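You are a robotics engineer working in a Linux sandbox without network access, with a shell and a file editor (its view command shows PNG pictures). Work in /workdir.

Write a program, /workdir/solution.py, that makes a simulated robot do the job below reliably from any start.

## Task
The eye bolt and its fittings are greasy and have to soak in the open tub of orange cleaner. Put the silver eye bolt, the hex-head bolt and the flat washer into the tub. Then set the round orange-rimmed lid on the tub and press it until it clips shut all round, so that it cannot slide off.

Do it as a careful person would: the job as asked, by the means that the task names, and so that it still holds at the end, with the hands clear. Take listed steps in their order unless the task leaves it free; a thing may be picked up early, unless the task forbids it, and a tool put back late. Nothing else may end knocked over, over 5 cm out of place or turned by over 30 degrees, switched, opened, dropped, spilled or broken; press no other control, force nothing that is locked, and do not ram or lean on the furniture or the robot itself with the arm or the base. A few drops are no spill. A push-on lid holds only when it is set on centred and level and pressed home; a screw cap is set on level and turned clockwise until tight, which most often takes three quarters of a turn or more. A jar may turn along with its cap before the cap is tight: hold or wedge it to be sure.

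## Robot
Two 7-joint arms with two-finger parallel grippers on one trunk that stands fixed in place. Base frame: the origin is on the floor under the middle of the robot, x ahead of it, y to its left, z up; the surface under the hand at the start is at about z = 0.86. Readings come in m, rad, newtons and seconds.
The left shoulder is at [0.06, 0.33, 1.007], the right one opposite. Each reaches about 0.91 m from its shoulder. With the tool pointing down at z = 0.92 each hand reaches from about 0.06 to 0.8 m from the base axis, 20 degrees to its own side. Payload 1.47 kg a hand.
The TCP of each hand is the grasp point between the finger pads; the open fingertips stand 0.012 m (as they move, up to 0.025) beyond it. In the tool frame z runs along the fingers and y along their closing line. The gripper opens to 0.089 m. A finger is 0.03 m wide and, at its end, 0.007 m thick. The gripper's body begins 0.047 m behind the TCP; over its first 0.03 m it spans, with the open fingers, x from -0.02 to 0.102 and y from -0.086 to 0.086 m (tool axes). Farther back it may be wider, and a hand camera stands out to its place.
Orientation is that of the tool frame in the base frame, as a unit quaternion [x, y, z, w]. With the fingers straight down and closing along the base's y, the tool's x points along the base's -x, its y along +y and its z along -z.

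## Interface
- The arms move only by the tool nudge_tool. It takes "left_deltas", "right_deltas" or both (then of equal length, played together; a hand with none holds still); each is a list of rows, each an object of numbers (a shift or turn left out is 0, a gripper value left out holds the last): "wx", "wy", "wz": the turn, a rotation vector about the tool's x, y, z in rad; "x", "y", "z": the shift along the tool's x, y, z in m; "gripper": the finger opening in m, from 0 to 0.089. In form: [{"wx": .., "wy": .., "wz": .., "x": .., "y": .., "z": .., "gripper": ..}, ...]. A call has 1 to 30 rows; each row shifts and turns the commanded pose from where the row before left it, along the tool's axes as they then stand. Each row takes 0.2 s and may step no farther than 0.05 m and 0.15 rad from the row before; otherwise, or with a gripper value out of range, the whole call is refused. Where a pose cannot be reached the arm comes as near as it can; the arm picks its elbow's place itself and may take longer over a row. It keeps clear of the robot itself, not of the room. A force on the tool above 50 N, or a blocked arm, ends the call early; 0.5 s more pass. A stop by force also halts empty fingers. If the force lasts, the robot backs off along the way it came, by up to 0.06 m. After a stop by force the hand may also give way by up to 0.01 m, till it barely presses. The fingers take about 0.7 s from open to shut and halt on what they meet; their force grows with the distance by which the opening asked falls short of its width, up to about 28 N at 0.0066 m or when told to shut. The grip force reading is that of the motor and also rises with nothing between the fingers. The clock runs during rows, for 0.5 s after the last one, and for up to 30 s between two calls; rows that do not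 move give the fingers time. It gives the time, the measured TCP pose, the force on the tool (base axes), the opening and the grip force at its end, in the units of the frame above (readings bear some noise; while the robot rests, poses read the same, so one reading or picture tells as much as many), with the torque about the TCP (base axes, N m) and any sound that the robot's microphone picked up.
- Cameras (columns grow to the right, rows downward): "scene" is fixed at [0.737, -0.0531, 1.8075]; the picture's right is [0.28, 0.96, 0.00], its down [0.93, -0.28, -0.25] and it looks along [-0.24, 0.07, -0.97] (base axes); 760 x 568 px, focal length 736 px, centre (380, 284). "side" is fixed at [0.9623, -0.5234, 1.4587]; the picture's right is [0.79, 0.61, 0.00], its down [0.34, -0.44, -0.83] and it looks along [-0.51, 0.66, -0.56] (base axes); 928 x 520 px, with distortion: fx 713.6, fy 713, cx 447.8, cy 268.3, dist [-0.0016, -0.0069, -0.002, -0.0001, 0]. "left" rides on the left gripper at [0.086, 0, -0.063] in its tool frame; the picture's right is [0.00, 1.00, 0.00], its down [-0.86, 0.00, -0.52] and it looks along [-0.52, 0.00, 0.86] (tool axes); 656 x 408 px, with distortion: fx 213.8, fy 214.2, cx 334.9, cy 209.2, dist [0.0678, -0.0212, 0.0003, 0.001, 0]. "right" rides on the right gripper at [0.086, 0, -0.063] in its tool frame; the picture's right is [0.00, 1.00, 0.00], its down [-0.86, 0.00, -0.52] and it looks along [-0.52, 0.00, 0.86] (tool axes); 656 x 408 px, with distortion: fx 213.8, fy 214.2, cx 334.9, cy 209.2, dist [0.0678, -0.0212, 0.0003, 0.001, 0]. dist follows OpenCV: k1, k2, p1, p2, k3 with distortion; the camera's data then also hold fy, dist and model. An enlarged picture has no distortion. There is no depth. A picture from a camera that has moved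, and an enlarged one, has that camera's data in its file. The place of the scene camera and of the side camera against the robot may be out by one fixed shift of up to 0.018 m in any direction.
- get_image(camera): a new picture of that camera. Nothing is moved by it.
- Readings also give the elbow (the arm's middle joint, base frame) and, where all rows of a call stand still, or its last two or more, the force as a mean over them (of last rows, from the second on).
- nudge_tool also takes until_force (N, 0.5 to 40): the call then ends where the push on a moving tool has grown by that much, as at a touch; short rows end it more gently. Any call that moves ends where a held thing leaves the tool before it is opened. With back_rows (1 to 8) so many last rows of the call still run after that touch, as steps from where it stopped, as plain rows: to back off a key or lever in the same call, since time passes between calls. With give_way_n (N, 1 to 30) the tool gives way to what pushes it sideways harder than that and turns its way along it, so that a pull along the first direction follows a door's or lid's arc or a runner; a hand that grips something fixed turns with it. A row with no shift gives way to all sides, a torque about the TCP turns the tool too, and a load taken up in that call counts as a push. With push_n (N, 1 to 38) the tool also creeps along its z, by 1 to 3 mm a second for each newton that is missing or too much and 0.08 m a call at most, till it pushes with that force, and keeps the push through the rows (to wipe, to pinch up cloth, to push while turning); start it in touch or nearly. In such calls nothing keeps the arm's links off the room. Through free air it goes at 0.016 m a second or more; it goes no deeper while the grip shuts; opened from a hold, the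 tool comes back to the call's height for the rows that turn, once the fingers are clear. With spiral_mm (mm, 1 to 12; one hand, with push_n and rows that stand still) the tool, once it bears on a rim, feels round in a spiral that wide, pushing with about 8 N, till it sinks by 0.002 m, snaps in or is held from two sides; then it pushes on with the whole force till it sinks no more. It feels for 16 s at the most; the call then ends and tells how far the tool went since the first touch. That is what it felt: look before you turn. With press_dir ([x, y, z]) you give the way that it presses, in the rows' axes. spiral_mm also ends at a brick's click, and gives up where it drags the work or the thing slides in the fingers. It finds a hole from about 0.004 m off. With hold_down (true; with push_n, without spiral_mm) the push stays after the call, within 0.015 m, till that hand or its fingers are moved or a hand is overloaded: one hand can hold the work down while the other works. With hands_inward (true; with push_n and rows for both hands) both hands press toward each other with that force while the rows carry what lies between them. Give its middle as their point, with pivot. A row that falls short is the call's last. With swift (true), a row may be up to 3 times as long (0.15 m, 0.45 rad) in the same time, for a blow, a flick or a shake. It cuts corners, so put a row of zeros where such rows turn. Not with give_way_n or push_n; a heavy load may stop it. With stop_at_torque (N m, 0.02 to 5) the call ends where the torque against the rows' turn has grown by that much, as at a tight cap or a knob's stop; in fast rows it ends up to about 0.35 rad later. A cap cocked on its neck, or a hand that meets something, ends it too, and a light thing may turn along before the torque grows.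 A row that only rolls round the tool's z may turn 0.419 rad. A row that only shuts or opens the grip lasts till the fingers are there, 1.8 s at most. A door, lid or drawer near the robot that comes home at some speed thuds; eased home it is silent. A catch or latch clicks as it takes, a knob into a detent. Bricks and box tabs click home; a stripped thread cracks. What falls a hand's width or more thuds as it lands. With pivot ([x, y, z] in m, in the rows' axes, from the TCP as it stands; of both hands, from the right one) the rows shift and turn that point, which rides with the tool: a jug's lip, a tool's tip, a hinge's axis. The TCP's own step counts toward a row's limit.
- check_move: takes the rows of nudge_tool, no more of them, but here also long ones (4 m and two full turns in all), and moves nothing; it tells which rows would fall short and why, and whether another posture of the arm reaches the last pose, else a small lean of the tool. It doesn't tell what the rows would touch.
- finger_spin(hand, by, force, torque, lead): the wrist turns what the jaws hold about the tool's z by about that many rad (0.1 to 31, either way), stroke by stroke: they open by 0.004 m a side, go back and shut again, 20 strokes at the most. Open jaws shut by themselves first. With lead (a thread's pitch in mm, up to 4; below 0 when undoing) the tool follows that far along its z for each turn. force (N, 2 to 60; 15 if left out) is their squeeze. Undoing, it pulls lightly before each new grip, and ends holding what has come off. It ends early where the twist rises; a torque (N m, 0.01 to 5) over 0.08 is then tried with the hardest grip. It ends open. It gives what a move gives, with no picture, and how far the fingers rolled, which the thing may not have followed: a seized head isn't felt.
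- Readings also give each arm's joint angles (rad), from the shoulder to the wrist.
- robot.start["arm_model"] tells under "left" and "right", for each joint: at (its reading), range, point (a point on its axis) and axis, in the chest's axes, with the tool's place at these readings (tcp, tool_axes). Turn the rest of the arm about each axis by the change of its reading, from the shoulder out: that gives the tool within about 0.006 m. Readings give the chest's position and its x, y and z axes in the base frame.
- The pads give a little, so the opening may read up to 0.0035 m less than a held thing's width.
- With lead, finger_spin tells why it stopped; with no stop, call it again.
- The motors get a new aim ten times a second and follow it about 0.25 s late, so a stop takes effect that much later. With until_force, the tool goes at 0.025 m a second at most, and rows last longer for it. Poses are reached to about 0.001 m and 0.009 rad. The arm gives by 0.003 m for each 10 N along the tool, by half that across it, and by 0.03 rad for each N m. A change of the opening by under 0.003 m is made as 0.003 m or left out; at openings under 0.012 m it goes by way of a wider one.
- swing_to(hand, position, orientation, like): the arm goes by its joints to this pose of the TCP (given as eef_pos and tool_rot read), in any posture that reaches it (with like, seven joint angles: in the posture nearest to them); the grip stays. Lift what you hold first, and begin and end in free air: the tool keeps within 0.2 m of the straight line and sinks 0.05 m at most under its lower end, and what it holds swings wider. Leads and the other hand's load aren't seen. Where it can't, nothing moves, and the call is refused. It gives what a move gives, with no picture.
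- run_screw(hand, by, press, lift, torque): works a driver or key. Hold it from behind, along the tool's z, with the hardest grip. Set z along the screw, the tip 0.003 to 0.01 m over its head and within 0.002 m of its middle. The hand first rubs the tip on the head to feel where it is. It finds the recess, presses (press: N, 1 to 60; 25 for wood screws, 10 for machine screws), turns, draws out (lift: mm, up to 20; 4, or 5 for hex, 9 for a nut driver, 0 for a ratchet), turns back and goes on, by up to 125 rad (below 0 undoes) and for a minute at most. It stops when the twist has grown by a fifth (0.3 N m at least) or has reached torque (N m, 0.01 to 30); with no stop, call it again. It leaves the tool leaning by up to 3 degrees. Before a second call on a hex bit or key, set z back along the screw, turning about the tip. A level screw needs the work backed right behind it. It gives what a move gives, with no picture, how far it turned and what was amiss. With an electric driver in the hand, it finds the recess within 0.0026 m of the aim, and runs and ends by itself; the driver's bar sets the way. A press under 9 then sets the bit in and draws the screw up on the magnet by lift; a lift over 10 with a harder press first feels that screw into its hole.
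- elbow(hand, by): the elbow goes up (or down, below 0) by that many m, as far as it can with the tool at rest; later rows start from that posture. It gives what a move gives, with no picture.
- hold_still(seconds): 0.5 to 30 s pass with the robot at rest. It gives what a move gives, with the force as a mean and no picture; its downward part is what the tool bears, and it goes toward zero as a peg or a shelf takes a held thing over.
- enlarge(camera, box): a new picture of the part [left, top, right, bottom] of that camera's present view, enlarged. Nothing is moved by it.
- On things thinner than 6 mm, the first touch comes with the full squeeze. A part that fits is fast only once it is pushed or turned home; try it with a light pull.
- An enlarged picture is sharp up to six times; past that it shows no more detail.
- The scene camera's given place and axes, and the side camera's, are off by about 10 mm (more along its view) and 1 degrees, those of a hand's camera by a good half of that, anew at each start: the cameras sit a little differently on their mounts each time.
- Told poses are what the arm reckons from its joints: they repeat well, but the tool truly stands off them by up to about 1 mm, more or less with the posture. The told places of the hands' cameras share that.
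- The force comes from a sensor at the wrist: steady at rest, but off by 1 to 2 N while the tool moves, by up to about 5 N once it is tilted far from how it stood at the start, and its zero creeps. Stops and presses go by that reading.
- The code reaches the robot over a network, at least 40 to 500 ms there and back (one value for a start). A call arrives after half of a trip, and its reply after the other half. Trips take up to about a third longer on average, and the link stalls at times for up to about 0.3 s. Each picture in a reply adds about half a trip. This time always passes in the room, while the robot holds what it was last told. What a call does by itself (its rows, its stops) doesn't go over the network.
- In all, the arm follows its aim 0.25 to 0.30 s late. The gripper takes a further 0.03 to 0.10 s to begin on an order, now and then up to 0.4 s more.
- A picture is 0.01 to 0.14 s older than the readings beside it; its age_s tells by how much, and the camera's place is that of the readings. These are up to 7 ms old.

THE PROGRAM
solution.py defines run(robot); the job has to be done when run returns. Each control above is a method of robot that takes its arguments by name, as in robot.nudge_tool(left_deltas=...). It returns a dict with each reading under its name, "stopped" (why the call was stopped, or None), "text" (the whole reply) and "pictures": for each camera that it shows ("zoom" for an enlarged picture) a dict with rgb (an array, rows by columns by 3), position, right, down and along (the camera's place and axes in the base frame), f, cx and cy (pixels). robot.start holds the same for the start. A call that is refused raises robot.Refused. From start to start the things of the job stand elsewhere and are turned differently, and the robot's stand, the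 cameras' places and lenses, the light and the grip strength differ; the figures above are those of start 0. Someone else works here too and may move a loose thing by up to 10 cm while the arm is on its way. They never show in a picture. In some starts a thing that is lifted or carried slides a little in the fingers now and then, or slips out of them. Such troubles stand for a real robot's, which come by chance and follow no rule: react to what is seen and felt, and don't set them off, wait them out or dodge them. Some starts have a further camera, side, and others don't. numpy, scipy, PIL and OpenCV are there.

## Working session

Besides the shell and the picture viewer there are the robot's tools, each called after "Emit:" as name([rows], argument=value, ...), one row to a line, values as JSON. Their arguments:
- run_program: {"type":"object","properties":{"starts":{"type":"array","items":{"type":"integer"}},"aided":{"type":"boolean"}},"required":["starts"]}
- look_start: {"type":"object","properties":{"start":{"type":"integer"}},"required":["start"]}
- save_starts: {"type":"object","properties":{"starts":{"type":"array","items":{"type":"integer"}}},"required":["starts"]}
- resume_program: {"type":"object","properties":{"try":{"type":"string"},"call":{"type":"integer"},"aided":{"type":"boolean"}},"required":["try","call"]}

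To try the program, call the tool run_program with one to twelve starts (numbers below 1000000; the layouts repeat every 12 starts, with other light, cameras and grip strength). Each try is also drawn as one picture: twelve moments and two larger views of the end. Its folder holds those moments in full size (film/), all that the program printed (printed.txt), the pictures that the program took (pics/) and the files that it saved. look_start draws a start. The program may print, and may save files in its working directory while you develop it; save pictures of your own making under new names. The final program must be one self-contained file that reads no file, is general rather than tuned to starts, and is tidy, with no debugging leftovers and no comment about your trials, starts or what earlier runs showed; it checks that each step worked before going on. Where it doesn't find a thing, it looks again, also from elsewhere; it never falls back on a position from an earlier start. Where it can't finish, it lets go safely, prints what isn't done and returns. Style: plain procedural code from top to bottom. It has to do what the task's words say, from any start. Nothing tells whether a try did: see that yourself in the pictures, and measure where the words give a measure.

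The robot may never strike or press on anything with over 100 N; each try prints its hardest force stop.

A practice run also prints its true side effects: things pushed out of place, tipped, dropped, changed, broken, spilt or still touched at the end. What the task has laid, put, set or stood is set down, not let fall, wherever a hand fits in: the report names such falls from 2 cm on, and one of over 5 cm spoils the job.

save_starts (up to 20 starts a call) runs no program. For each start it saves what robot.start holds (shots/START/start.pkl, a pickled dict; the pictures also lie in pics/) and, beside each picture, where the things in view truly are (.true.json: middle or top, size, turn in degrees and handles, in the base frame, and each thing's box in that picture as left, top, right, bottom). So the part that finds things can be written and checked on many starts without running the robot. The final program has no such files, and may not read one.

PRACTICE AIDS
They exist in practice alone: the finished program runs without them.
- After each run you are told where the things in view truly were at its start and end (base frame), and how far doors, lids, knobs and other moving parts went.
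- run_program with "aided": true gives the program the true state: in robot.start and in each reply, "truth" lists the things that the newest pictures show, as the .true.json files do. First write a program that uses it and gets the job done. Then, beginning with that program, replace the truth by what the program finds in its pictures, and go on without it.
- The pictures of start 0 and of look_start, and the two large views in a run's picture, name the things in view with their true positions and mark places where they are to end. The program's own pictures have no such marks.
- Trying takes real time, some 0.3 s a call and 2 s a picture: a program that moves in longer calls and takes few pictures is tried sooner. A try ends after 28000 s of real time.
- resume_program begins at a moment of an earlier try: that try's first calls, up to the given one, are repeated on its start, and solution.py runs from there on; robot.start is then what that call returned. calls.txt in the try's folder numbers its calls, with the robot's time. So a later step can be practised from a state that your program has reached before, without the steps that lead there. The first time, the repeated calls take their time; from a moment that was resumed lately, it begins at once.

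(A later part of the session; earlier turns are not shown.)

```bash
cd /workdir; wc -l dev/src/*.py; cat dev/src/a_head.py dev/src/b_vision.py dev/src/b_zcircle.py
```

```text
   91 dev/src/a_head.py
  146 dev/src/b_vision.py
   47 dev/src/b_zcircle.py
  207 dev/src/c_motion.py
  140 dev/src/d_look.py
  249 dev/src/e_parts.py
  317 dev/src/f_lid.py
   24 dev/src/g_run.py
 1221 total
"""Put the eye bolt, the hex-head bolt and the washer into the tub and clip the lid on.

Things are found by their outlines, first in the fixed cameras and then from close by with the
hand cameras. The lid is wider than a gripper opens, so it is carried between both hands.
Lengths are in m, angles in rad, places in the base frame.
"""
from functools import lru_cache
from itertools import product
from types import SimpleNamespace

import cv2
import numpy as np
from scipy import fft
from scipy.ndimage import gaussian_filter1d, map_coordinates
from scipy.optimize import least_squares
from scipy.spatial import cKDTree
from scipy.spatial.transform import Rotation

HANDS = ("left", "right")
SHOULDER = {"left": np.array([0.06, 0.33, 1.007]), "right": np.array([0.06, -0.33, 1.007])}
CAMERA_PLACE = np.array([0.086, 0.0, -0.063])       # of a hand camera, in the tool frame
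CAMERA_AXIS = np.array([-0.517, 0.0, 0.856])
OPEN = 0.089
GUARD = 4.0                                         # N at which a move near the things is ended
MOST_ROLL = 2.55                                    # of the wrist, from the camera facing away from the shoulder
NOWHERE = -1000.0                                   # pixel coordinate of what a camera cannot show
UP = np.array([0.0, 0.0, 1.0])

BENCH = 0.86
TUB_RADIUS, RIM_RADIUS, TUB_HEIGHT = 0.055, 0.0543, 0.089
LID_RADIUS, LABEL_RADIUS, LABEL_HEIGHT = 0.059, 0.042, 0.0075
RIM = BENCH + TUB_HEIGHT
CIRCLE = {"lid": LABEL_RADIUS, "tub": RIM_RADIUS}
TRAVEL = RIM + 0.07                                 # TCP height at which a hand clears all on the bench

# Outlines from above, about each thing's middle, with the head or the eye toward +x.
# circles: (x, radius); bars: (x from, x to, half width); height: of the outline over the bench;
# size: half the length; far, close: the least match that is worth a close look, and that counts in one.
THINGS = {
    "eye bolt": dict(circles=[(0.0265, 0.016), (0.0265, 0.008)], bars=[(-0.0425, 0.012, 0.004)],
                     height=0.004, size=0.043, far=0.8, close=1.0),
    "bolt": dict(circles=[], bars=[(-0.029, 0.022, 0.005), (0.022, 0.029, 0.0095)],
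                 height=0.007, size=0.03, far=0.8, close=1.2),
    "washer": dict(circles=[(0.0, 0.012), (0.0, 0.0064)], bars=[], height=0.002, size=0.012, far=0.9, close=1.4),
    "lid": dict(circles=[(0.0, LID_RADIUS), (0.0, LABEL_RADIUS)], bars=[], height=LABEL_HEIGHT, size=0.059, far=0.6),
    "tub": dict(circles=[(0.0, TUB_RADIUS)], bars=[], height=TUB_HEIGHT, size=0.055, far=0.5),
}

# at: where along its x a part is pinched; width: its width there; opening: that of the fingers round it;
# gap: how far over the bench the edge of a leaning finger may be there.
PARTS = {
    "eye bolt": dict(at=-0.011, width=0.008, opening=0.03, gap=0.002),
    "bolt": dict(at=-0.005, width=0.01, opening=0.032, gap=0.003),
    "washer": dict(at=0.0, width=0.024, opening=0.04, gap=0.0007),
}

# The lid is squeezed between the two fingers of one hand (the fork) and one fingertip of the other (the thumb).
FORK_OPENING, THUMB_OPENING = 0.055, 0.04
SQUEEZE = 7.0
SEAT_HEIGHT = 0.004                                 # of the label over the rim when the lid sits on the tub

# Distance, wrist roll, and the side to which the camera is aimed past the lid (0: straight at it).
CALIBRATION_VIEWS = ((0.24, 1.4, 0), (0.28, 0.4, 2.0), (0.24, 0, 0), (0.34, 0, 0), (0.28, -0.4, -2.0), (0.24, -1.4, 0))


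class GiveUp(Exception):
    """The job cannot be carried on."""


# ---------------------------------------------------------------- geometry

def wrap(angle):
    return (angle + np.pi) % (2 * np.pi) - np.pi


def heading(angle):
    """Level unit vector, or vectors, at this angle."""
    return np.stack([np.cos(angle), np.sin(angle), np.zeros_like(angle, dtype=float)], -1)


def turn(vector):
    return Rotation.from_rotvec(vector).as_matrix()


def level_distance(a, b):
    return np.linalg.norm((np.asarray(a) - b)[..., :2], axis=-1)


def at_height(place, z):
    return np.array([place[0], place[1], z])


# ---------------------------------------------------------------- pictures

def project(picture, points):
    """Pixels of points; far outside the picture for points that it cannot show."""
    d = points - picture["position"]
    depth = np.maximum(d @ picture["along"], 1e-4)
    x, y = d @ picture["right"] / depth, d @ picture["down"] / depth
    r2 = x * x + y * y
    k1, k2, p1, p2, k3 = picture.get("dist", np.zeros(5))
    gain = 1 + k1 * r2 + k2 * r2 ** 2 + k3 * r2 ** 3
    u = picture["cx"] + picture["f"] * (x * gain + 2 * p1 * x * y + p2 * (r2 + 2 * x * x))
    v = picture["cy"] + picture.get("fy", picture["f"]) * (y * gain + p1 * (r2 + 2 * y * y) + 2 * p2 * x * y)
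    return np.where((r2 < 3.5)[..., None], np.stack([u, v], -1), NOWHERE)


def shown(picture, pixels):
    """Which pixels lie in the picture and are not hidden by the hand's own fingers."""
    rows, columns = picture["rgb"].shape[:2]
    u, v = pixels[..., 0], pixels[..., 1]
    inside = (u > 2) & (u < columns - 3) & (v > 2) & (v < rows - 3)
    if "hidden" in picture:
        inside &= picture["hidden"][v.clip(0, rows - 1).astype(int), u.clip(0, columns - 1).astype(int)] == 0
    return inside


def sample(plane, pixels):
    return map_coordinates(plane.astype(float), pixels[..., ::-1].transpose(2, 0, 1) - 0.5, order=1)


def top_view(picture, centre, half, step):
    """The level plane through centre as seen from above: x along columns, y along rows."""
    ticks = np.arange(-half, half + step / 2, step)
    grid = centre + np.stack([*np.meshgrid(ticks, ticks), np.zeros((len(ticks),) * 2)], -1)
    pixels = project(picture, grid).astype(np.float32)
    shrink = picture["f"] * step / np.linalg.norm(centre - picture["position"])
    rgb = cv2.GaussianBlur(picture["rgb"].astype(np.float32), (0, 0), max(0.4 * shrink, 0.3))
    view = cv2.remap(rgb, pixels - 0.5, None, cv2.INTER_CUBIC, borderMode=cv2.BORDER_REPLICATE)
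    return view.clip(0, 255), shown(picture, pixels), grid


def features(view, valid, step):
    """Per pixel: edge direction (doubled angle, two channels), unlikeness to the bench, orangeness, gleam."""
    log = np.log(cv2.GaussianBlur(view, (0, 0), 0.8) + 12)
    slope = cv2.Sobel(log, cv2.CV_32F, 1, 0) + 1j * cv2.Sobel(log, cv2.CV_32F, 0, 1)
    power = (np.abs(slope) ** 2).mean(-1)
    floor = 10 * np.percentile(power[valid], 35) + 0.003
    edge = (slope ** 2).mean(-1) / (power + floor)
    grey = log.mean(-1)
    brighter = grey - (cv2.medianBlur((grey * 45).astype(np.uint8), int(0.05 / step) | 1) + 0.5) / 45
    speck = np.ones((int(0.003 / step) | 1,) * 2)
    unlike = cv2.morphologyEx(((np.abs(brighter) - 0.06) / 0.12).clip(0, 1), cv2.MORPH_CLOSE, speck)
    gleam = cv2.dilate(((brighter - 0.08) / 0.15).clip(0, 1), speck)
    warmth = log[..., 0] - log[..., 2]
    warmth -= np.percentile(warmth[valid], 25)
    orange = ((warmth - 0.3) / 0.3).clip(0, 1)
    return (np.stack([edge.real, edge.imag, unlike, orange, gleam]) * valid).astype(np.float32)


def body_mask(name, x, y):
    """Which points lie within the thing's outer outline."""
    mask = np.zeros(x.shape, bool)
    for cx, radius in THINGS[name]["circles"]:
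        mask |= np.hypot(x - cx, y) <= radius
    for start, end, half in THINGS[name]["bars"]:
        mask |= (x >= start) & (x <= end) & (np.abs(y) <= half)
    return mask


def outline(name):
    """Points a millimetre apart along the thing's edges, and the edges' normals as angles."""
    edges = []
    for cx, radius in THINGS[name]["circles"]:
        edges += [(cx + radius * np.cos(a), radius * np.sin(a), a) for a in np.arange(0, 2 * np.pi, 0.001 / radius)]
    for start, end, half in THINGS[name]["bars"]:
        edges += [(x, y, np.pi / 2) for x in np.arange(start + 0.0005, end, 0.001) for y in (-half, half)]
        edges += [(x, y, 0.0) for x in (start, end) for y in np.arange(-half + 0.0005, half, 0.001)]
    x, y, normal = np.array(edges).T
    dx, dy = 0.0006 * np.cos(normal), 0.0006 * np.sin(normal)
    buried = body_mask(name, x + dx, y + dy) & body_mask(name, x - dx, y - dy) & (normal == 0)
    return x[~buried], y[~buried], normal[~buried]


@lru_cache(maxsize=None)
def template(name, angle, step):
    """Kernels for the features: what belongs to the thing counts for it, clutter round about it against it."""
    x, y, normal = outline(name)
    half = int((np.hypot(x, y).max() + 0.014) / step)
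    c, s = np.cos(angle), np.sin(angle)
    columns, rows = (np.rint(v / step).astype(int) + half for v in (c * x - s * y, s * x + c * y))
    kernels = np.zeros((5, 2 * half + 1, 2 * half + 1), np.float32)
    np.add.at(kernels[0], (rows, columns), np.cos(2 * (normal + angle)) / len(x))
    np.add.at(kernels[1], (rows, columns), np.sin(2 * (normal + angle)) / len(x))
    gy, gx = np.mgrid[-half:half + 1, -half:half + 1] * step
    along, across, radius = c * gx + s * gy, c * gy - s * gx, np.hypot(gx, gy)
    if name == "lid":
        regions = [(3, (radius > 0.046) & (radius < 0.057), 0.5), (3, radius < 0.036, -0.8), (3, radius > 0.063, -0.3)]
    elif name == "tub":
        regions = [(3, radius < 0.025, 0.5), (3, radius > 0.06, -0.5)]
    else:
        body = body_mask(name, along, across)
        away = cv2.distanceTransform((~body).astype(np.uint8), cv2.DIST_L2, 3) * step
        ring = (away > 0.003) & (away < 0.011)
        regions = [(2, body, 0.5), (2, ring, -0.7), (3, away < 0.004, -1.0), (4, body, 0.5), (4, ring, -0.5)]
        if THINGS[name]["bars"]:
            regions.append((2, (away > 0.005) & (away < 0.014) & (np.abs(across) < 0.005), -0.4))
        if THINGS[name]["circles"]:
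            regions.append((4, np.hypot(along - THINGS[name]["circles"][0][0], across) < 0.0035, -0.4))
    for channel, region, weight in regions:
        kernels[channel] += weight * region / region.sum()
    return kernels


def match(picture, name, near, half, step, base=BENCH):
    """The likeliest places of a thing within half of near, best first, as (score, place, angle)."""
    centre = at_height(near, base + THINGS[name]["height"])
    view, valid, grid = top_view(picture, centre, half + 0.07, step)
    if valid.mean() < 0.02:
        return []
    size = (fft.next_fast_len(len(view) + 8, real=True),) * 2
    spectra = fft.rfft2(features(view, valid, step), size)
    best, best_angle = np.full(valid.shape, -1.0), np.zeros(valid.shape)
    for angle in np.radians(np.arange(0, 180, 6)) if THINGS[name]["bars"] else [0.0]:
        kernels = template(name, angle, step)
        shift, kernels = kernels.shape[1] // 2, fft.rfft2(kernels, size)
        for flip, weights, roll in ((0, kernels.conj(), shift), (np.pi, kernels, -shift)):
            score = np.roll(fft.irfft2((spectra * weights).sum(0), size), roll, (0, 1))[:len(view), :len(view)]
            best_angle[score > best] = angle + flip
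            best = np.maximum(best, score)
    best[level_distance(grid, centre) > half] = -1
    found = []
    for _ in range(4):
        peak = np.unravel_index(best.argmax(), best.shape)
        found.append((float(best[peak]), grid[peak], best_angle[peak]))
        best[level_distance(grid, grid[peak]) < 0.035] = -1
    return found



def thread_score(picture, place, angle):
    """What the ripple of its thread adds to the bolt's match: straight edges and shadows have none."""
    x, y = np.meshgrid(np.arange(-0.022, 0.015, 0.0002), np.linspace(-0.003, 0.003, 13))
    pixels = project(picture, place + x[..., None] * heading(angle) + y[..., None] * heading(angle + np.pi / 2))
    log = np.log(sample(picture["rgb"].mean(-1), pixels) + 12)
    ripple = gaussian_filter1d(gaussian_filter1d(log, 1) - gaussian_filter1d(log, 4), 1, axis=0)
    return min(15 * np.median(np.abs(ripple)), 0.3)

def trace(picture, name, centre, tilt=np.zeros(3), span=0.004):
    """Sight lines to the edge of the lid's label, or to the tub's rim, near the guessed circle."""
    spokes = heading(np.linspace(0, 2 * np.pi, 120, endpoint=False)) @ turn(tilt).T
    offsets = np.arange(-span - 0.004, span + 0.004, 0.0001)
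    points = centre + spokes[:, None] * (CIRCLE[name] + offsets)[:, None]
    pixels = project(picture, points)
    blue = sample(picture["rgb"][..., 2], pixels)
    blue /= np.median(blue.max(1)) + 10
    allowed = np.abs(offsets) < span
    if name == "lid":
        broad = np.where(allowed, -gaussian_filter1d(blue, 15, order=1), -1)
        allowed = allowed & (np.abs(offsets - offsets[broad.argmax(1), None]) < 0.0012)
        response, least = -gaussian_filter1d(blue, 4, order=1), 0.01
    else:
        smooth = gaussian_filter1d(blue, 3)
        response, least = smooth - np.maximum(np.roll(smooth, 12, 1), np.roll(smooth, -12, 1)), 0.025
    spoke, peak = np.arange(len(spokes)), np.where(allowed, response, -1).argmax(1)
    before, top, after = (response[spoke, peak + k] for k in (-1, 0, 1))
    good = (top > np.maximum(least, np.maximum(before, after))) & shown(picture, pixels)[:, np.abs(offsets) < span + 0.001].all(1)
    between = 0.00005 * (after - before)[good] / (2 * top - before - after)[good]
    return points[spoke, peak][good] + between[:, None] * spokes[good] - picture["position"]


def circle_misfit(origin, sights, name, centre, tilt=np.zeros(3)):
    """How far each sight line passes from the circle, scaled to where the line was traced."""
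    normal = turn(tilt) @ UP
    lengths = (centre - origin) @ normal / (sights @ normal)
    return (np.linalg.norm(origin + sights * lengths[:, None] - centre, axis=1) - CIRCLE[name]) / lengths


def fit_circle(picture, name, guess):
    """Centre and tilt of the label, or of the rim (taken as level), near guess; None if it isn't there."""
    values = np.r_[guess, np.zeros(3)]

    def misfit(loose):
        trial = np.r_[loose, values[len(loose):]]
        return 1000 * circle_misfit(picture["position"], sights, name, trial[:3], trial[3:])

    for span, free in ((0.006, 3), (0.004, 3), (0.003, 5), (0.002, 5)) if name == "lid" else ((0.006, 3), (0.003, 3), (0.002, 3)):
        sights = trace(picture, name, values[:3], values[3:], span)
        if len(sights) < 40:
            return None
        fit = least_squares(misfit, values[:free], loss="cauchy", f_scale=100 * span, x_scale=[1, 1, 1, 20, 20][:free])
        values[:free] = fit.x
    return (values[:3], values[3:]) if (np.abs(fit.fun) < 0.4).sum() >= max(40, 0.7 * len(sights)) else None
```

```bash
cd /workdir; cat dev/src/c_motion.py dev/src/d_look.py
```

```text
# ---------------------------------------------------------------- the hands and their moves

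def tool_axes(yaw, lean=(0.0, 0.0)):
    """Tool frame with its x (the camera's side) at yaw and the fingers leaning toward lean."""
    c, s = np.cos(yaw), np.sin(yaw)
    return turn([lean[1], -lean[0], 0]) @ np.array([[c, s, 0], [s, -c, 0], [0, 0, -1.0]])


def yaw_and_lean(axes):
    lean = axes[:2, 2] / np.sinc(np.arccos(np.clip(-axes[2, 2], -1, 1)) / np.pi)
    x = turn([-lean[1], lean[0], 0]) @ axes[:, 0]
    return np.arctan2(x[1], x[0]), lean


def bearing(hand, place):
    d = place - SHOULDER[hand]
    return np.arctan2(d[..., 1], d[..., 0])


def wrist_roll(hand, place, axes):
    return wrap(yaw_and_lean(axes)[0] - bearing(hand, place))


def spare_reach(hand, place, axes):
    """How much farther the arm could stretch at this pose; below 0 where it is out of reach."""
    d = place - 0.2465 * axes[..., 2] - SHOULDER[hand]
    along = (d * axes[..., 2]).sum(-1)
    return 0.64 - np.hypot(np.sqrt(np.maximum((d * d).sum(-1) - along ** 2, 0)) - 0.076, along)


def tip_length(width):
    """How far the fingertips stand beyond the TCP at this opening."""
    return np.sqrt(0.055 ** 2 - (width / 2 - 0.009) ** 2) - 0.0298


def hull_points(sections, spacing=0.006):
    """Points on a solid given by rectangular sections (z, x from, x to, y from, y to)."""
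    points = []
    for a, b in zip(np.array(sections), np.array(sections[1:])):
        for z, x0, x1, y0, y1 in np.linspace(a, b, int(np.abs(b - a).max() / spacing) + 2):
            xs, ys = (np.linspace(p, q, int(abs(q - p) / spacing) + 2) for p, q in ((x0, x1), (y0, y1)))
            points += [(x, y, z) for x in xs for y in ys if x in (x0, x1) or y in (y0, y1)]
    return np.array(points)


def hand_pieces(width):
    """Points on the two fingers, the body and the camera, in the tool frame."""
    tip, y = tip_length(width), width / 2
    pad = hull_points([(tip - back, -0.0155, 0.0155, y, y + 0.0065) for back in (0, 0.04)])
    links = hull_points([(tip - back, -0.008, 0.008, y + inner, y + outer) for back, inner, outer in (
        (0.009, 0.006, 0.0135), (0.046, 0.0, 0.018), (0.058, 0.0, 0.035), (0.061, 0.0, 0.052), (0.072, 0.0, 0.052))])
    body = hull_points([(-0.047, -0.025, 0.025, -0.052, 0.052), (-0.08, -0.037, 0.037, -0.052, 0.052),
                        (-0.085, -0.06, 0.045, -0.052, 0.052), (-0.13, -0.06, 0.05, -0.052, 0.052),
                        (-0.25, -0.05, 0.05, -0.05, 0.05)], 0.012)
    camera = hull_points([(z, 0.072, 0.111, -0.022, 0.022) for z in (-0.06, -0.11)], 0.012)
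    finger = np.vstack([pad, links])
    return finger, finger * [1, -1, 1], body, camera


def hand_points(width):
    return np.vstack(hand_pieces(width))


def room_from_tub(points, tub):
    """The least distance of points from the tub, taken as solid."""
    return np.maximum(level_distance(points, tub) - TUB_RADIUS, points[..., 2] - RIM).min(-1)


def pose(bot, hand):
    return np.array(bot.now[hand + "_eef_pos"]), Rotation.from_quat(bot.now[hand + "_tool_rot"]).as_matrix()


def opening(bot, hand):
    return bot.now[hand + "_width"]


def make_row(axes, shift, rotation=np.zeros(3)):
    """A row for a shift and a turn that are given in base axes."""
    return dict(zip(("x", "y", "z", "wx", "wy", "wz"), map(float, [*axes.T @ shift, *axes.T @ rotation])))


def play(bot, rows, **options):
    """Play the rows of one hand or both; False if something ended them early."""
    for first in range(0, len(next(iter(rows.values()))), 30):
        bot.now = bot.robot.nudge_tool(**{hand + "_deltas": own[first:first + 30] for hand, own in rows.items()}, **options)
        if bot.now["stopped"]:
            return False
    return True


def rows_to(bot, goals, step):
    """Rows that take hands straight to their goal poses, turning each wrist the way that it can go."""
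    ways = {}
    for hand, (place, axes) in goals.items():
        start, start_axes = pose(bot, hand)
        (yaw, lean), (_, goal_lean) = yaw_and_lean(start_axes), yaw_and_lean(axes)
        joint = bot.now[hand + "_joint angles"][6] * (1 if hand == "left" else -1)
        roll = joint + wrap(wrist_roll(hand, start, start_axes) - joint)
        swing = wrist_roll(hand, place, axes) - roll + bearing(hand, place) - bearing(hand, start)
        ways[hand] = np.r_[start, yaw, lean], np.r_[place - start, swing, goal_lean - lean]
    count = 1 + int(max(max(np.linalg.norm(way[:3]) / step, (abs(way[3]) + np.linalg.norm(way[4:])) / 0.14)
                        for _, way in ways.values()))
    rows = {}
    for hand, (start, way) in ways.items():
        frames = [tool_axes(at[3], at[4:]) for at in np.linspace(start, start + way, count + 1)]
        rows[hand] = [make_row(a, way[:3] / count, Rotation.from_matrix(b @ a.T).as_rotvec())
                      for a, b in zip(frames, frames[1:])]
    return rows


def move(bot, goals, step=0.04, within=0.003, **options):
    """Take hands straight to their goal poses; False if one was stopped or did not get there."""
    for _ in range(3):
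        if not play(bot, rows_to(bot, goals, step), **options):
            return False
        errors = [(np.linalg.norm(pose(bot, hand)[0] - place), Rotation.from_matrix(pose(bot, hand)[1].T @ axes).magnitude())
                  for hand, (place, axes) in goals.items()]
        if all(off < within and angle < 0.02 for off, angle in errors):
            return True
    return False


def shift(bot, hand, by, step=0.02, **options):
    """Shift one hand; False if something ended the move early."""
    count = int(np.linalg.norm(by) / step) + 1
    return play(bot, {hand: [make_row(pose(bot, hand)[1], by / count)] * count}, **options)


def feel_down(bot, hand, depth, force=2.0):
    """Lower the hand gently by depth at most; True if it met something."""
    return not shift(bot, hand, -depth * UP, 0.001, until_force=force)


def grip(bot, hand, width):
    play(bot, {hand: [{"gripper": float(width)}] * 3})


def above(hand, place, axes, height=TRAVEL):
    """This pose raised to at least height, and drawn toward the shoulder as far as reach demands."""
    place = at_height(place, max(place[2], height))
    while spare_reach(hand, place, axes) < 0 and level_distance(place, SHOULDER[hand]) > 0.2:
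        place = place - 0.003 * heading(bearing(hand, place))
    return place, axes


def rise(bot, hands, height=TRAVEL):
    goals = {hand: above(hand, *pose(bot, hand), height) for hand in hands if pose(bot, hand)[0][2] < height - 0.01}
    return not goals or move(bot, goals, 0.02, 0.008)


def open_hands(bot):
    rise(bot, HANDS)
    for hand in HANDS:
        if opening(bot, hand) < OPEN - 0.005:
            grip(bot, hand, OPEN)


def swing(bot, hand, place, axes):
    """Take a hand to high above this pose by its joints, into a posture that is far from their ends."""
    place, axes = above(hand, place, axes, TRAVEL + 0.07)
    side = 1 if hand == "left" else -1
    like = [-side * bearing(hand, place), 0.4, 0, 1.4, 0, 1.3, side * wrist_roll(hand, place, axes)]
    if not rise(bot, [hand], TRAVEL + 0.07):
        return False
    try:
        bot.now = bot.robot.swing_to(hand=hand, position=place.tolist(), like=[float(v) for v in like],
                                     orientation=Rotation.from_matrix(axes).as_quat().tolist())
    except bot.robot.Refused:
        return False
    return not bot.now["stopped"]


def travel(bot, goals):
    """Take hands over everything on the bench to above their goals, and any other hand out of the way."""
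    idle = {hand: rest_pose(hand) for hand in HANDS
            if hand not in goals and np.linalg.norm(pose(bot, hand)[0] - rest_pose(hand)[0]) > 0.03}
    if not rise(bot, HANDS):
        return False
    for stage, within in ((idle, 0.02), ({hand: above(hand, *goal) for hand, goal in goals.items()}, 0.003)):
        if stage and not move(bot, stage, within=within):
            if not (all(swing(bot, hand, *goal) for hand, goal in stage.items()) and move(bot, stage, within=within)):
                return False
    return True


def rest_pose(hand):
    side = 1 if hand == "left" else -1
    return np.array([0.25, 0.58 * side, 1.15]), tool_axes(0.9 * side)


def nearer_hand(place):
    return min(HANDS, key=lambda hand: level_distance(place, SHOULDER[hand]))


def view_pose(hand, place, distance, roll=0.0):
    """A pose from which the hand's camera looks at place from about this far."""
    outward = bearing(hand, place)
    least = np.clip(1.8 * (level_distance(place, SHOULDER[hand]) - 0.3), 0, 0.5) * np.cos(roll) ** 2
    for lean in np.arange(least, 1.1, 0.04):
        axes = tool_axes(outward + roll, lean * heading(outward))
        tcp = place - axes @ (distance * CAMERA_AXIS + CAMERA_PLACE)
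        tcp[2] = max(tcp[2], TRAVEL)
        if spare_reach(hand, tcp, axes) > 0.005:
            break
    return above(hand, tcp, axes)


# ---------------------------------------------------------------- looking

def hand_picture(bot, hand, centre=None, half=None, covers=()):
    """A picture of the hand's camera, enlarged to half round centre if these are given.

    Its camera data are corrected by the calibration. What the hands hide, and any further
    sets of points in covers, is marked as hidden.
    """
    place, axes = pose(bot, hand)
    if centre is None:
        picture = bot.robot.get_image(camera=hand)["pictures"][hand]
    else:
        first, (first_place, first_axes) = bot.first[hand]
        border = centre + half * heading(np.arange(16) * np.pi / 8)
        pixels = project(first, (border - place) @ axes @ first_axes.T + first_place)
        size = first["rgb"].shape[1::-1]
        low, high = pixels.min(0).clip(0, np.subtract(size, 24)), pixels.max(0).clip(24, size)
        box = [int(v) for v in (*low, *np.maximum(high, low + 24))]
        picture = bot.robot.enlarge(camera=hand, box=box)["pictures"]["zoom"]
    mount = bot.mount.get(hand, np.zeros(6))
    rotation = axes @ turn(mount[3:]) @ axes.T
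    picture = {**picture, "position": picture["position"] + axes @ mount[:3],
               **{key: rotation @ picture[key] for key in ("right", "down", "along")}}
    for each in HANDS:
        at, frame = pose(bot, each)
        covers = [*covers, *(at + piece @ frame.T for piece in hand_pieces(opening(bot, each))[:2 if each == hand else 4])]
    hidden = np.zeros(picture["rgb"].shape[:2], np.uint8)
    for points in covers:
        pixels = project(picture, points)
        pixels = pixels[pixels[:, 0] != NOWHERE]
        if len(pixels):
            cv2.fillConvexPoly(hidden, cv2.convexHull(pixels.astype(np.int32)), 1)
    picture["hidden"] = cv2.dilate(hidden, np.ones((int(0.03 * picture["f"]) | 1,) * 2, np.uint8))
    return picture


def close_look(bot, hand, name, near, base=BENCH, covers=()):
    """The thing's place and angle if an enlarged picture shows it within 0.03 m of near, else None."""
    thing = THINGS[name]
    picture = hand_picture(bot, hand, at_height(near, base + thing["height"]), thing["size"] + 0.03, covers)
    for score, place, angle in match(picture, name, near, 0.03, 0.0007 if name in PARTS else 0.001, base)[:1]:
        if name in PARTS:
            score += thread_score(picture, place, angle) if name == "bolt" else 0
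            return SimpleNamespace(place=place, angle=angle) if score > thing["close"] else None
        circle = fit_circle(picture, name, place)
        if circle and abs(circle[0][2] - place[2]) < 0.025:
            return SimpleNamespace(place=circle[0], angle=0.0, tilt=circle[1], picture=picture)
    return None


def look(bot, hand, name, near, base=BENCH):
    """Look for a thing from where the hand is: first at near, then round about. None if it isn't seen."""
    seen = close_look(bot, hand, name, near, base)
    if not seen:
        for score, place, _ in match(hand_picture(bot, hand), name, near, 0.18, 0.0012, base)[:2]:
            if not seen and score > THINGS[name]["far"]:
                seen = close_look(bot, hand, name, place, base)
    if seen:
        bot.places[name] = seen.place
        bot.homes.setdefault(name, seen.place)
    return seen


def guesses(bot, name, hands_busy, thorough):
    """Places worth a close look, with the distance to look from: the last known, the fixed cameras' best, a sweep."""
    if name in bot.places:
        yield bot.places[name], 0.24
    if not hands_busy:
        travel(bot, {})
    middle, half = (bot.places["tub"], 0.4) if "tub" in bot.places else (np.array([0.5, 0.0, BENCH]), 0.75)
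    for camera in ("scene", "side"):
        if camera in bot.robot.start["pictures"]:
            picture = bot.robot.get_image(camera=camera)["pictures"][camera]
            for score, place, _ in match(picture, name, middle, half, 0.0014 if name in PARTS else 0.002):
                if score > THINGS[name]["far"] + (0 if thorough else 0.25):
                    yield place, 0.24
    sweep = [np.array([x, y, BENCH]) for x in (0.35, 0.55, 0.75, 0.9) for y in np.arange(-0.6, 0.81, 0.2)]
    for place in sorted(sweep, key=lambda p: level_distance(p, middle)):
        if thorough and level_distance(place, middle) < half:
            yield place, 0.32


def search(bot, name, hand=None, skip=(), thorough=True):
    """Look about till a hand's camera shows the thing from close by, other than as seen in skip; None if it never does.

    With hand, only that hand is moved.
    """
    for place, distance in guesses(bot, name, hand is not None, thorough):
        viewer = hand or nearer_hand(place)
        if place[0] > 0.15 and level_distance(place, SHOULDER[viewer]) < 0.95:
            place = at_height(place, BENCH + THINGS[name]["height"])
            seen = travel(bot, {viewer: view_pose(viewer, place, distance)}) and look(bot, viewer, name, place)
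            if seen and all(level_distance(seen.place, other.place) > 0.025 for other in skip):
                return seen
    return None


def find(bot, name, hand=None):
    seen = search(bot, name, hand)
    if not seen:
        raise GiveUp(f"the {name} was not found")
    return seen


def fit_mount(views):
    """The shift and turn of a hand's camera on its mount that make all views show one and the same level label.

    Each view may be off a little by itself, as the arm's poses are. None if the views don't agree.
    """
    def misfit(values):
        mount, centre, slack = values[:6], values[6:9], values[9:].reshape(-1, 5)
        edges = [circle_misfit(origin + axes @ mount[:3], sights @ (axes @ turn(mount[3:]) @ axes.T).T,
                               "lid", centre + own[:3], np.r_[own[3:], 0]) / 0.0001
                 for (origin, sights, axes, _), own in zip(views, slack)]
        return np.concatenate([*edges, mount / np.repeat([0.006, 0.012], 3), [(centre[2] - BENCH - LABEL_HEIGHT) / 0.001],
                               (slack / [0.0004, 0.0004, 0.0004, 0.0015, 0.0015]).ravel()])

    fit = least_squares(misfit, np.r_[np.zeros(6), views[0][3], np.zeros(5 * len(views))], loss="soft_l1", f_scale=2, x_scale=0.001)
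    return fit.x[:6] if np.abs(fit.fun[-5 * len(views):]).max() < 4 else None


def calibrate(bot, hand):
    """Find how the hand's camera truly sits, from several views of the lid's label."""
    for _ in range(3):
        views = []
        for distance, roll, aside in CALIBRATION_VIEWS:
            lid = bot.places["lid"]
            aim = lid + (0.14 * heading(bearing(hand, lid) + roll + aside) if aside else 0)
            seen = travel(bot, {hand: view_pose(hand, aim, distance, roll)}) and look(bot, hand, "lid", lid)
            if seen:
                sights = trace(seen.picture, "lid", seen.place, seen.tilt, 0.002)
                views.append((seen.picture["position"], sights, pose(bot, hand)[1], seen.place))
        mount = fit_mount(views) if len(views) >= 5 else None
        if mount is not None:
            bot.mount[hand] = mount
            return
        find(bot, "lid")
    raise GiveUp(f"the {hand} camera could not be calibrated")
```

```bash
cd /workdir; cat dev/src/e_parts.py dev/src/g_run.py; cat dev/mk.sh; ls dev
```

```text
# ---------------------------------------------------------------- the three parts

def pinch_pose(name, seen, yaw, lean):
    """The pose with the open fingertips on the bench on both sides of the part.

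    A leaning finger comes down to the bench with one corner only, so that corner is put by the part.
    """
    axes = tool_axes(yaw, lean * heading(yaw))
    corner = axes @ [-0.0155 if lean >= 0 else 0.0155, 0, tip_length(PARTS[name]["opening"])]
    inset = min(0.0155, PARTS[name]["gap"] / np.tan(abs(lean) + 1e-6) - 0.0015)
    pinch = at_height(seen.place, BENCH) + PARTS[name]["at"] * heading(seen.angle)
    return pinch - (inset if lean >= 0 else -inset) * heading(yaw) - corner, axes


def held_points(name, seen, yaw, lean):
    """Points on the part in the tool frame, once the shutting fingers have turned it into line with them."""
    place, axes = pinch_pose(name, seen, yaw, lean)
    x, y, _ = outline(name)
    angle = seen.angle + wrap(2 * (yaw - seen.angle)) / 2
    edge = np.stack([x - PARTS[name]["at"], y, 0 * x], -1)[::3] @ turn(angle * UP).T
    pinch = seen.place + PARTS[name]["at"] * heading(seen.angle)
    return (np.vstack([edge + at_height(pinch, z) for z in (BENCH, BENCH + 2 * THINGS[name]["height"])]) - place) @ axes


def plan_pinch(bot, name, seen, tried):
    """The hand, yaw and lean that suit the pinch and the way into the tub, unlike those tried in vain; or None."""
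    points, ways = hand_points(PARTS[name]["opening"]), {}
    for hand, skew, lean in product(HANDS, np.radians(np.arange(0, 360, 10)), np.radians(np.arange(-45, 46, 5))):
        yaw, askew = seen.angle + skew, abs(wrap(2 * skew)) / 2 if THINGS[name]["bars"] else 0
        place, axes = pinch_pose(name, seen, yaw, lean)
        roll = abs(wrist_roll(hand, place, axes))
        if askew > 0.55 or roll > MOST_ROLL or spare_reach(hand, place + 0.01 * UP, axes) < 0.003:
            continue
        cost = abs(lean) + 2 * askew + 0.05 * roll ** 2
        cost += sum(0.5 for other, angle in tried if other == hand and abs(wrap(angle - yaw)) < 0.3)
        kind = (hand, np.cos(skew) > 0, int(lean / 0.17)) if THINGS[name]["bars"] else hand
        least = ways.get(kind, [np.inf])[0]
        if cost < least:
            way = np.linspace(place, above(hand, place, axes)[0], 6)
            room = room_from_tub(way[:, None] + points @ axes.T, bot.places["tub"]).min()
            cost += 30 * max(0.015 - room, 0)
            if room > 0.003 and cost < least:
                ways[kind] = cost, hand, yaw, lean
    best, least = None, np.inf
    for cost, hand, yaw, lean in sorted(ways.values()):
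        way_in = cost < least and plan_drop(bot, hand, name, held_points(name, seen, yaw, lean))
        if way_in and cost + 60 * max(way_in.height - RIM + 0.048, 0) < least:
            best, least = (hand, yaw, lean), cost + 60 * max(way_in.height - RIM + 0.048, 0)
    return best


def holds(bot, hand, name):
    return abs(opening(bot, hand) - PARTS[name]["width"]) < 0.004 and bot.now[hand + "_finger_force"] > 8


def hover_over(bot, hand, place, axes):
    """Bring the hand to a little above this pose; False if it did not get there."""
    way = above(hand, place, axes)[0] - place
    return travel(bot, {hand: (place, axes)}) and move(bot, {hand: (place + way * 0.055 / way[2], axes)}, 0.01, until_force=GUARD)


def pinch(bot, hand, name, place, axes):
    """Go down from above this pose till the fingertips bear lightly on the bench, pinch the part and lift it."""
    part = PARTS[name]
    grip(bot, hand, part["opening"])
    if not (shift(bot, hand, place + 0.025 * UP - pose(bot, hand)[0], 0.01, until_force=GUARD)
            and move(bot, {hand: (place + 0.02 * UP, axes)}, 0.01, 0.001)
            and feel_down(bot, hand, 0.028) and pose(bot, hand)[0][2] - place[2] < 0.003):
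        return False
    shift(bot, hand, at_height(place - pose(bot, hand)[0], -0.004))
    widths = np.linspace(part["opening"], part["width"] - 0.008, 6).clip(0)
    play(bot, {hand: [{"gripper": float(width)} for width in (*widths, widths[-1], widths[-1], widths[-1])]})
    if holds(bot, hand, name):
        shift(bot, hand, 0.016 * UP, 0.003)
    if holds(bot, hand, name):
        rise(bot, [hand])
    if holds(bot, hand, name):
        return True
    grip(bot, hand, part["opening"])
    return False


def set_down(bot, hand, name, place, axes):
    """Lay the held part on the bench at the pose where it was pinched."""
    if hover_over(bot, hand, place, axes) and shift(bot, hand, place + 0.015 * UP - pose(bot, hand)[0], 0.005, until_force=GUARD):
        feel_down(bot, hand, 0.02)
    grip(bot, hand, PARTS[name]["opening"])


def fingertip_pose(spot, yaw, lean):
    """The pose with the lowest edge of the shut fingers on spot."""
    axes = tool_axes(yaw, lean * heading(yaw))
    return spot - axes @ [-0.0155 * np.sign(lean), 0, tip_length(0)], axes


def slide(bot, hand, place, axes, by):
    """Put the shut fingertips lightly on what lies under this pose and draw it along."""
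    grip(bot, hand, 0.0)
    if (hover_over(bot, hand, place, axes) and move(bot, {hand: (place + 0.025 * UP, axes)}, 0.01, until_force=GUARD)
            and feel_down(bot, hand, 0.04)):
        shift(bot, hand, np.zeros(3), push_n=4.0, press_dir=(axes.T @ -UP).tolist())
        shift(bot, hand, by, 0.002, push_n=4.0, press_dir=(axes.T @ -UP).tolist())
        shift(bot, hand, 0.02 * UP, 0.005)
    open_hands(bot)


def drag(bot, name, seen):
    """Draw a thing that cannot be taken where it lies toward where it was first seen, with a fingertip on it."""
    tub, circles = bot.places["tub"], THINGS[name]["circles"]
    spot = seen.place + 0.004 * UP + (circles[0][0] * heading(seen.angle) if circles else 0)
    ways = 0.05 * heading(np.radians(np.arange(0, 360, 15)))
    ends = seen.place + ways
    stretch = np.minimum(*(level_distance(ends, SHOULDER[hand]) for hand in HANDS)).clip(0.68)
    by = ways[np.argmin(level_distance(ends, bot.homes[name]) + stretch - 1.5 * level_distance(spot + ways, tub).clip(0, 0.13))]
    points, plans = hand_points(0.0), []
    for hand, yaw, lean in product(HANDS, np.radians(np.arange(0, 360, 15)), np.radians(np.arange(-45, 46, 15))):
        place, axes = fingertip_pose(spot, yaw, lean)
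        roll = abs(wrist_roll(hand, place, axes))
        if roll < MOST_ROLL and spare_reach(hand, np.array([place + 0.02 * UP, place + by]), axes).min() > 0.003:
            way = np.vstack([np.linspace(place, above(hand, place, axes)[0], 6), place + by])
            room = room_from_tub(way[:, None] + points @ axes.T, tub).min()
            if room > 0.003:
                plans.append((abs(lean) + 0.05 * roll ** 2 + 30 * max(0.015 - room, 0), hand, yaw, lean))
    if not plans:
        raise GiveUp(f"no hand can get at the {name}")
    _, hand, yaw, lean = min(plans)
    slide(bot, hand, *fingertip_pose(spot, yaw, lean), by)
    bot.places[name] = seen.place + by


def plan_drop(bot, hand, name, held):
    """The pose that brings the part deepest into the tub, beside what is in it; None if there is none.

    entry is the TCP's height with all just clear of the rim, height that of the part when it is let go.
    """
    tub, outward = bot.places["tub"], bearing(hand, bot.places["tub"])
    points = hand_points(PARTS[name]["width"] + 0.006)
    points = np.vstack([held, points[points[:, 2] > -0.1]])
    ticks = np.arange(-0.032, 0.033, 0.004)
    offsets = np.array([(x, y, 0) for x in ticks for y in ticks if np.hypot(x, y) < 0.033])
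    best, least = None, np.inf
    for roll, lean in product(np.radians(np.arange(-90, 91, 15)), np.radians(np.arange(0, 56, 5))):
        axes = tool_axes(outward + roll, lean * heading(outward))
        middle = axes @ held.mean(0)
        solid = points @ axes.T
        tcp = at_height(tub - middle, 0) + offsets
        entry = RIM + 0.014 - solid[:, 2].min()
        reachable = spare_reach(hand, tcp + entry * UP, axes) > 0.003
        if not reachable.any():
            continue
        tcp = tcp[reachable]
        radius = level_distance(tcp[:, None] + solid, tub)
        ground = np.interp(radius, [0.042, 0.0485, 0.0486], [BENCH + 0.005, RIM, RIM + 0.004])
        tcp[:, 2] = (ground - solid[:, 2]).max(1)
        cost = tcp[:, 2] + middle[2] + 0.002 * abs(roll) + 0.01 * lean + 0.05 * level_distance(tcp + middle, tub)
        if len(bot.in_tub):
            gaps = cKDTree(bot.in_tub).query((tcp[:, None] + solid[:len(held) // 2] - tub)[..., :2])[0].min(1)
            cost += 0.012 * (1 - gaps / 0.004).clip(0)
        if cost.min() < least:
            place, least = tcp[cost.argmin()], cost.min()
            best = SimpleNamespace(place=place, axes=axes, entry=entry, height=place[2] + middle[2])
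    return best if best and best.height < RIM - 0.02 else None


def drop(bot, hand, name, held):
    """Lower the held part into the tub and let go of it there; True only if it surely went in."""
    blocked = 0
    for _ in range(6):
        tub, way_in = bot.places["tub"], plan_drop(bot, hand, name, held)
        if not way_in or blocked == 2 or not holds(bot, hand, name):
            break
        place, axes, entry = way_in.place, way_in.axes, way_in.entry
        arrived = travel(bot, {hand: (place, axes)}) and move(bot, {hand: (at_height(place, entry), axes)}, 0.01, 0.0015)
        if not (arrived and holds(bot, hand, name)):
            continue
        seen = look(bot, hand, "tub", tub) or search(bot, "tub", hand)
        if not seen or level_distance(pose(bot, hand)[0], place) > 0.003 or level_distance(seen.place, tub) > 0.004:
            continue
        place = place + at_height(seen.place - tub, 0)
        if move(bot, {hand: (at_height(place, entry), axes)}, 0.01, 0.0015):
            shift(bot, hand, (place[2] - entry) * UP, 0.003, until_force=3.0)
        inside = holds(bot, hand, name) and pose(bot, hand)[0][2] < place[2] + 0.012
        if inside:
            shift(bot, hand, 0.0005 * UP)
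            grip(bot, hand, PARTS[name]["width"] + 0.006)
            bot.in_tub = np.vstack([bot.in_tub, (place + held @ axes.T - seen.place)[:, :2]])
        shift(bot, hand, (entry - pose(bot, hand)[0][2]) * UP, 0.01)
        if inside:
            after = look(bot, hand, "tub", seen.place) or find(bot, "tub")
            return level_distance(after.place, seen.place) < 0.01
        blocked += 1
    return False


def put_in_tub(bot, name):
    """Take the part to the tub and note in bot.fate how that ended: "in", "lost" on the way there, or "out"."""
    tried, doubtful = [], []
    for _ in range(12):
        open_hands(bot)
        seen = search(bot, name, skip=doubtful)
        if not seen and not doubtful:
            return
        way = seen and len(tried) < 3 and plan_pinch(bot, name, seen, tried)
        if not way:
            drag(bot, name, seen or doubtful[-1])
            tried, doubtful = [], []
            continue
        hand, yaw, lean = way
        grip(bot, hand, 0.06)
        if not hover_over(bot, hand, *pinch_pose(name, seen, yaw, lean)):
            tried.append((hand, yaw))
            find(bot, "tub")
            continue
        planned, seen = seen, look(bot, hand, name, seen.place)
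        if not seen:
            doubtful.append(planned)
        if not seen or level_distance(seen.place, planned.place) > 0.01:
            continue
        tried.append((hand, yaw))
        bot.fate[name], source = "out", pinch_pose(name, seen, yaw, lean)
        if not pinch(bot, hand, name, *source):
            continue
        tried, doubtful = [], []
        if drop(bot, hand, name, held_points(name, seen, yaw, lean)):
            bot.fate[name] = "in"
            break
        if holds(bot, hand, name):
            set_down(bot, hand, name, *source)
        else:
            bot.fate[name] = "lost"
    open_hands(bot)


def fill_tub(bot):
    """Put the three parts into the tub, then look the bench over for any that is left.

    The cleaner hides what is in it, so a part that was lost on the way counts as in if it is found nowhere else.
    """
    for name in PARTS:
        put_in_tub(bot, name)
    for name in PARTS:
        if search(bot, name, thorough=bot.fate[name] != "in"):
            bot.fate[name] = "out"
            put_in_tub(bot, name)
        if bot.fate[name] == "lost":
            print(f"The {name} left the hand by the tub and is nowhere on the bench, so it is taken to be in the tub.")
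    if "out" in bot.fate.values():
        raise GiveUp("a part could not be found or picked up")


# ---------------------------------------------------------------- the job

def run(robot):
    bot = SimpleNamespace(robot=robot, now=robot.start, mount={}, places={}, homes={},
                          fate=dict.fromkeys(PARTS, "out"), in_tub=np.zeros((0, 2)))
    bot.first = {hand: (robot.start["pictures"][hand], pose(bot, hand)) for hand in HANDS}
    lid_steps = ["lid onto the tub", "lid clipped shut"]
    try:
        find(bot, "tub")
        find(bot, "lid")
        for hand in HANDS:
            calibrate(bot, hand)
        find(bot, "tub")
        fill_tub(bot)
        put_lid_on(bot)
        lid_steps.pop(0)
        clip_lid(bot)
        print("The three parts are in the tub and the lid is clipped shut.")
    except (GiveUp, robot.Refused) as trouble:
        part_steps = [f"{name} into the tub" for name, fate in bot.fate.items() if fate == "out"]
        print(f"Stopped because {trouble}. Not done: {', '.join(part_steps + lid_steps)}.")
    travel(bot, {})
cd /workdir; cat dev/src/[a-g]_*.py dev/dbg.py dev/dbg2.py dev/dbg3.py dev/dbg4.py > solution.py; python -c "import solution"
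base.py
cand1.pkl
cand1l.pkl
cand2.pkl
dbg.py
dbg2.py
dbg3.py
dbg4.py
ed.py
meas.py
mk.sh
o1.txt
o2.txt
p1.py
prof.py
s1.png
s2.png
sheet.py
src
src_v1
t_data.py
t_drag.py
t_lid.py
t_parts.py
t_seat.py
t_seat2.py
t_seat3.py
t_set.py
t_set2.py
t_sp.py
t_tol.py
t_w2.py
t_wash.py
t_x.py
v1.py
v2.py
v3.py
v4.py
v5.py
v6.py
v7.py
v8.py
v9.py
```

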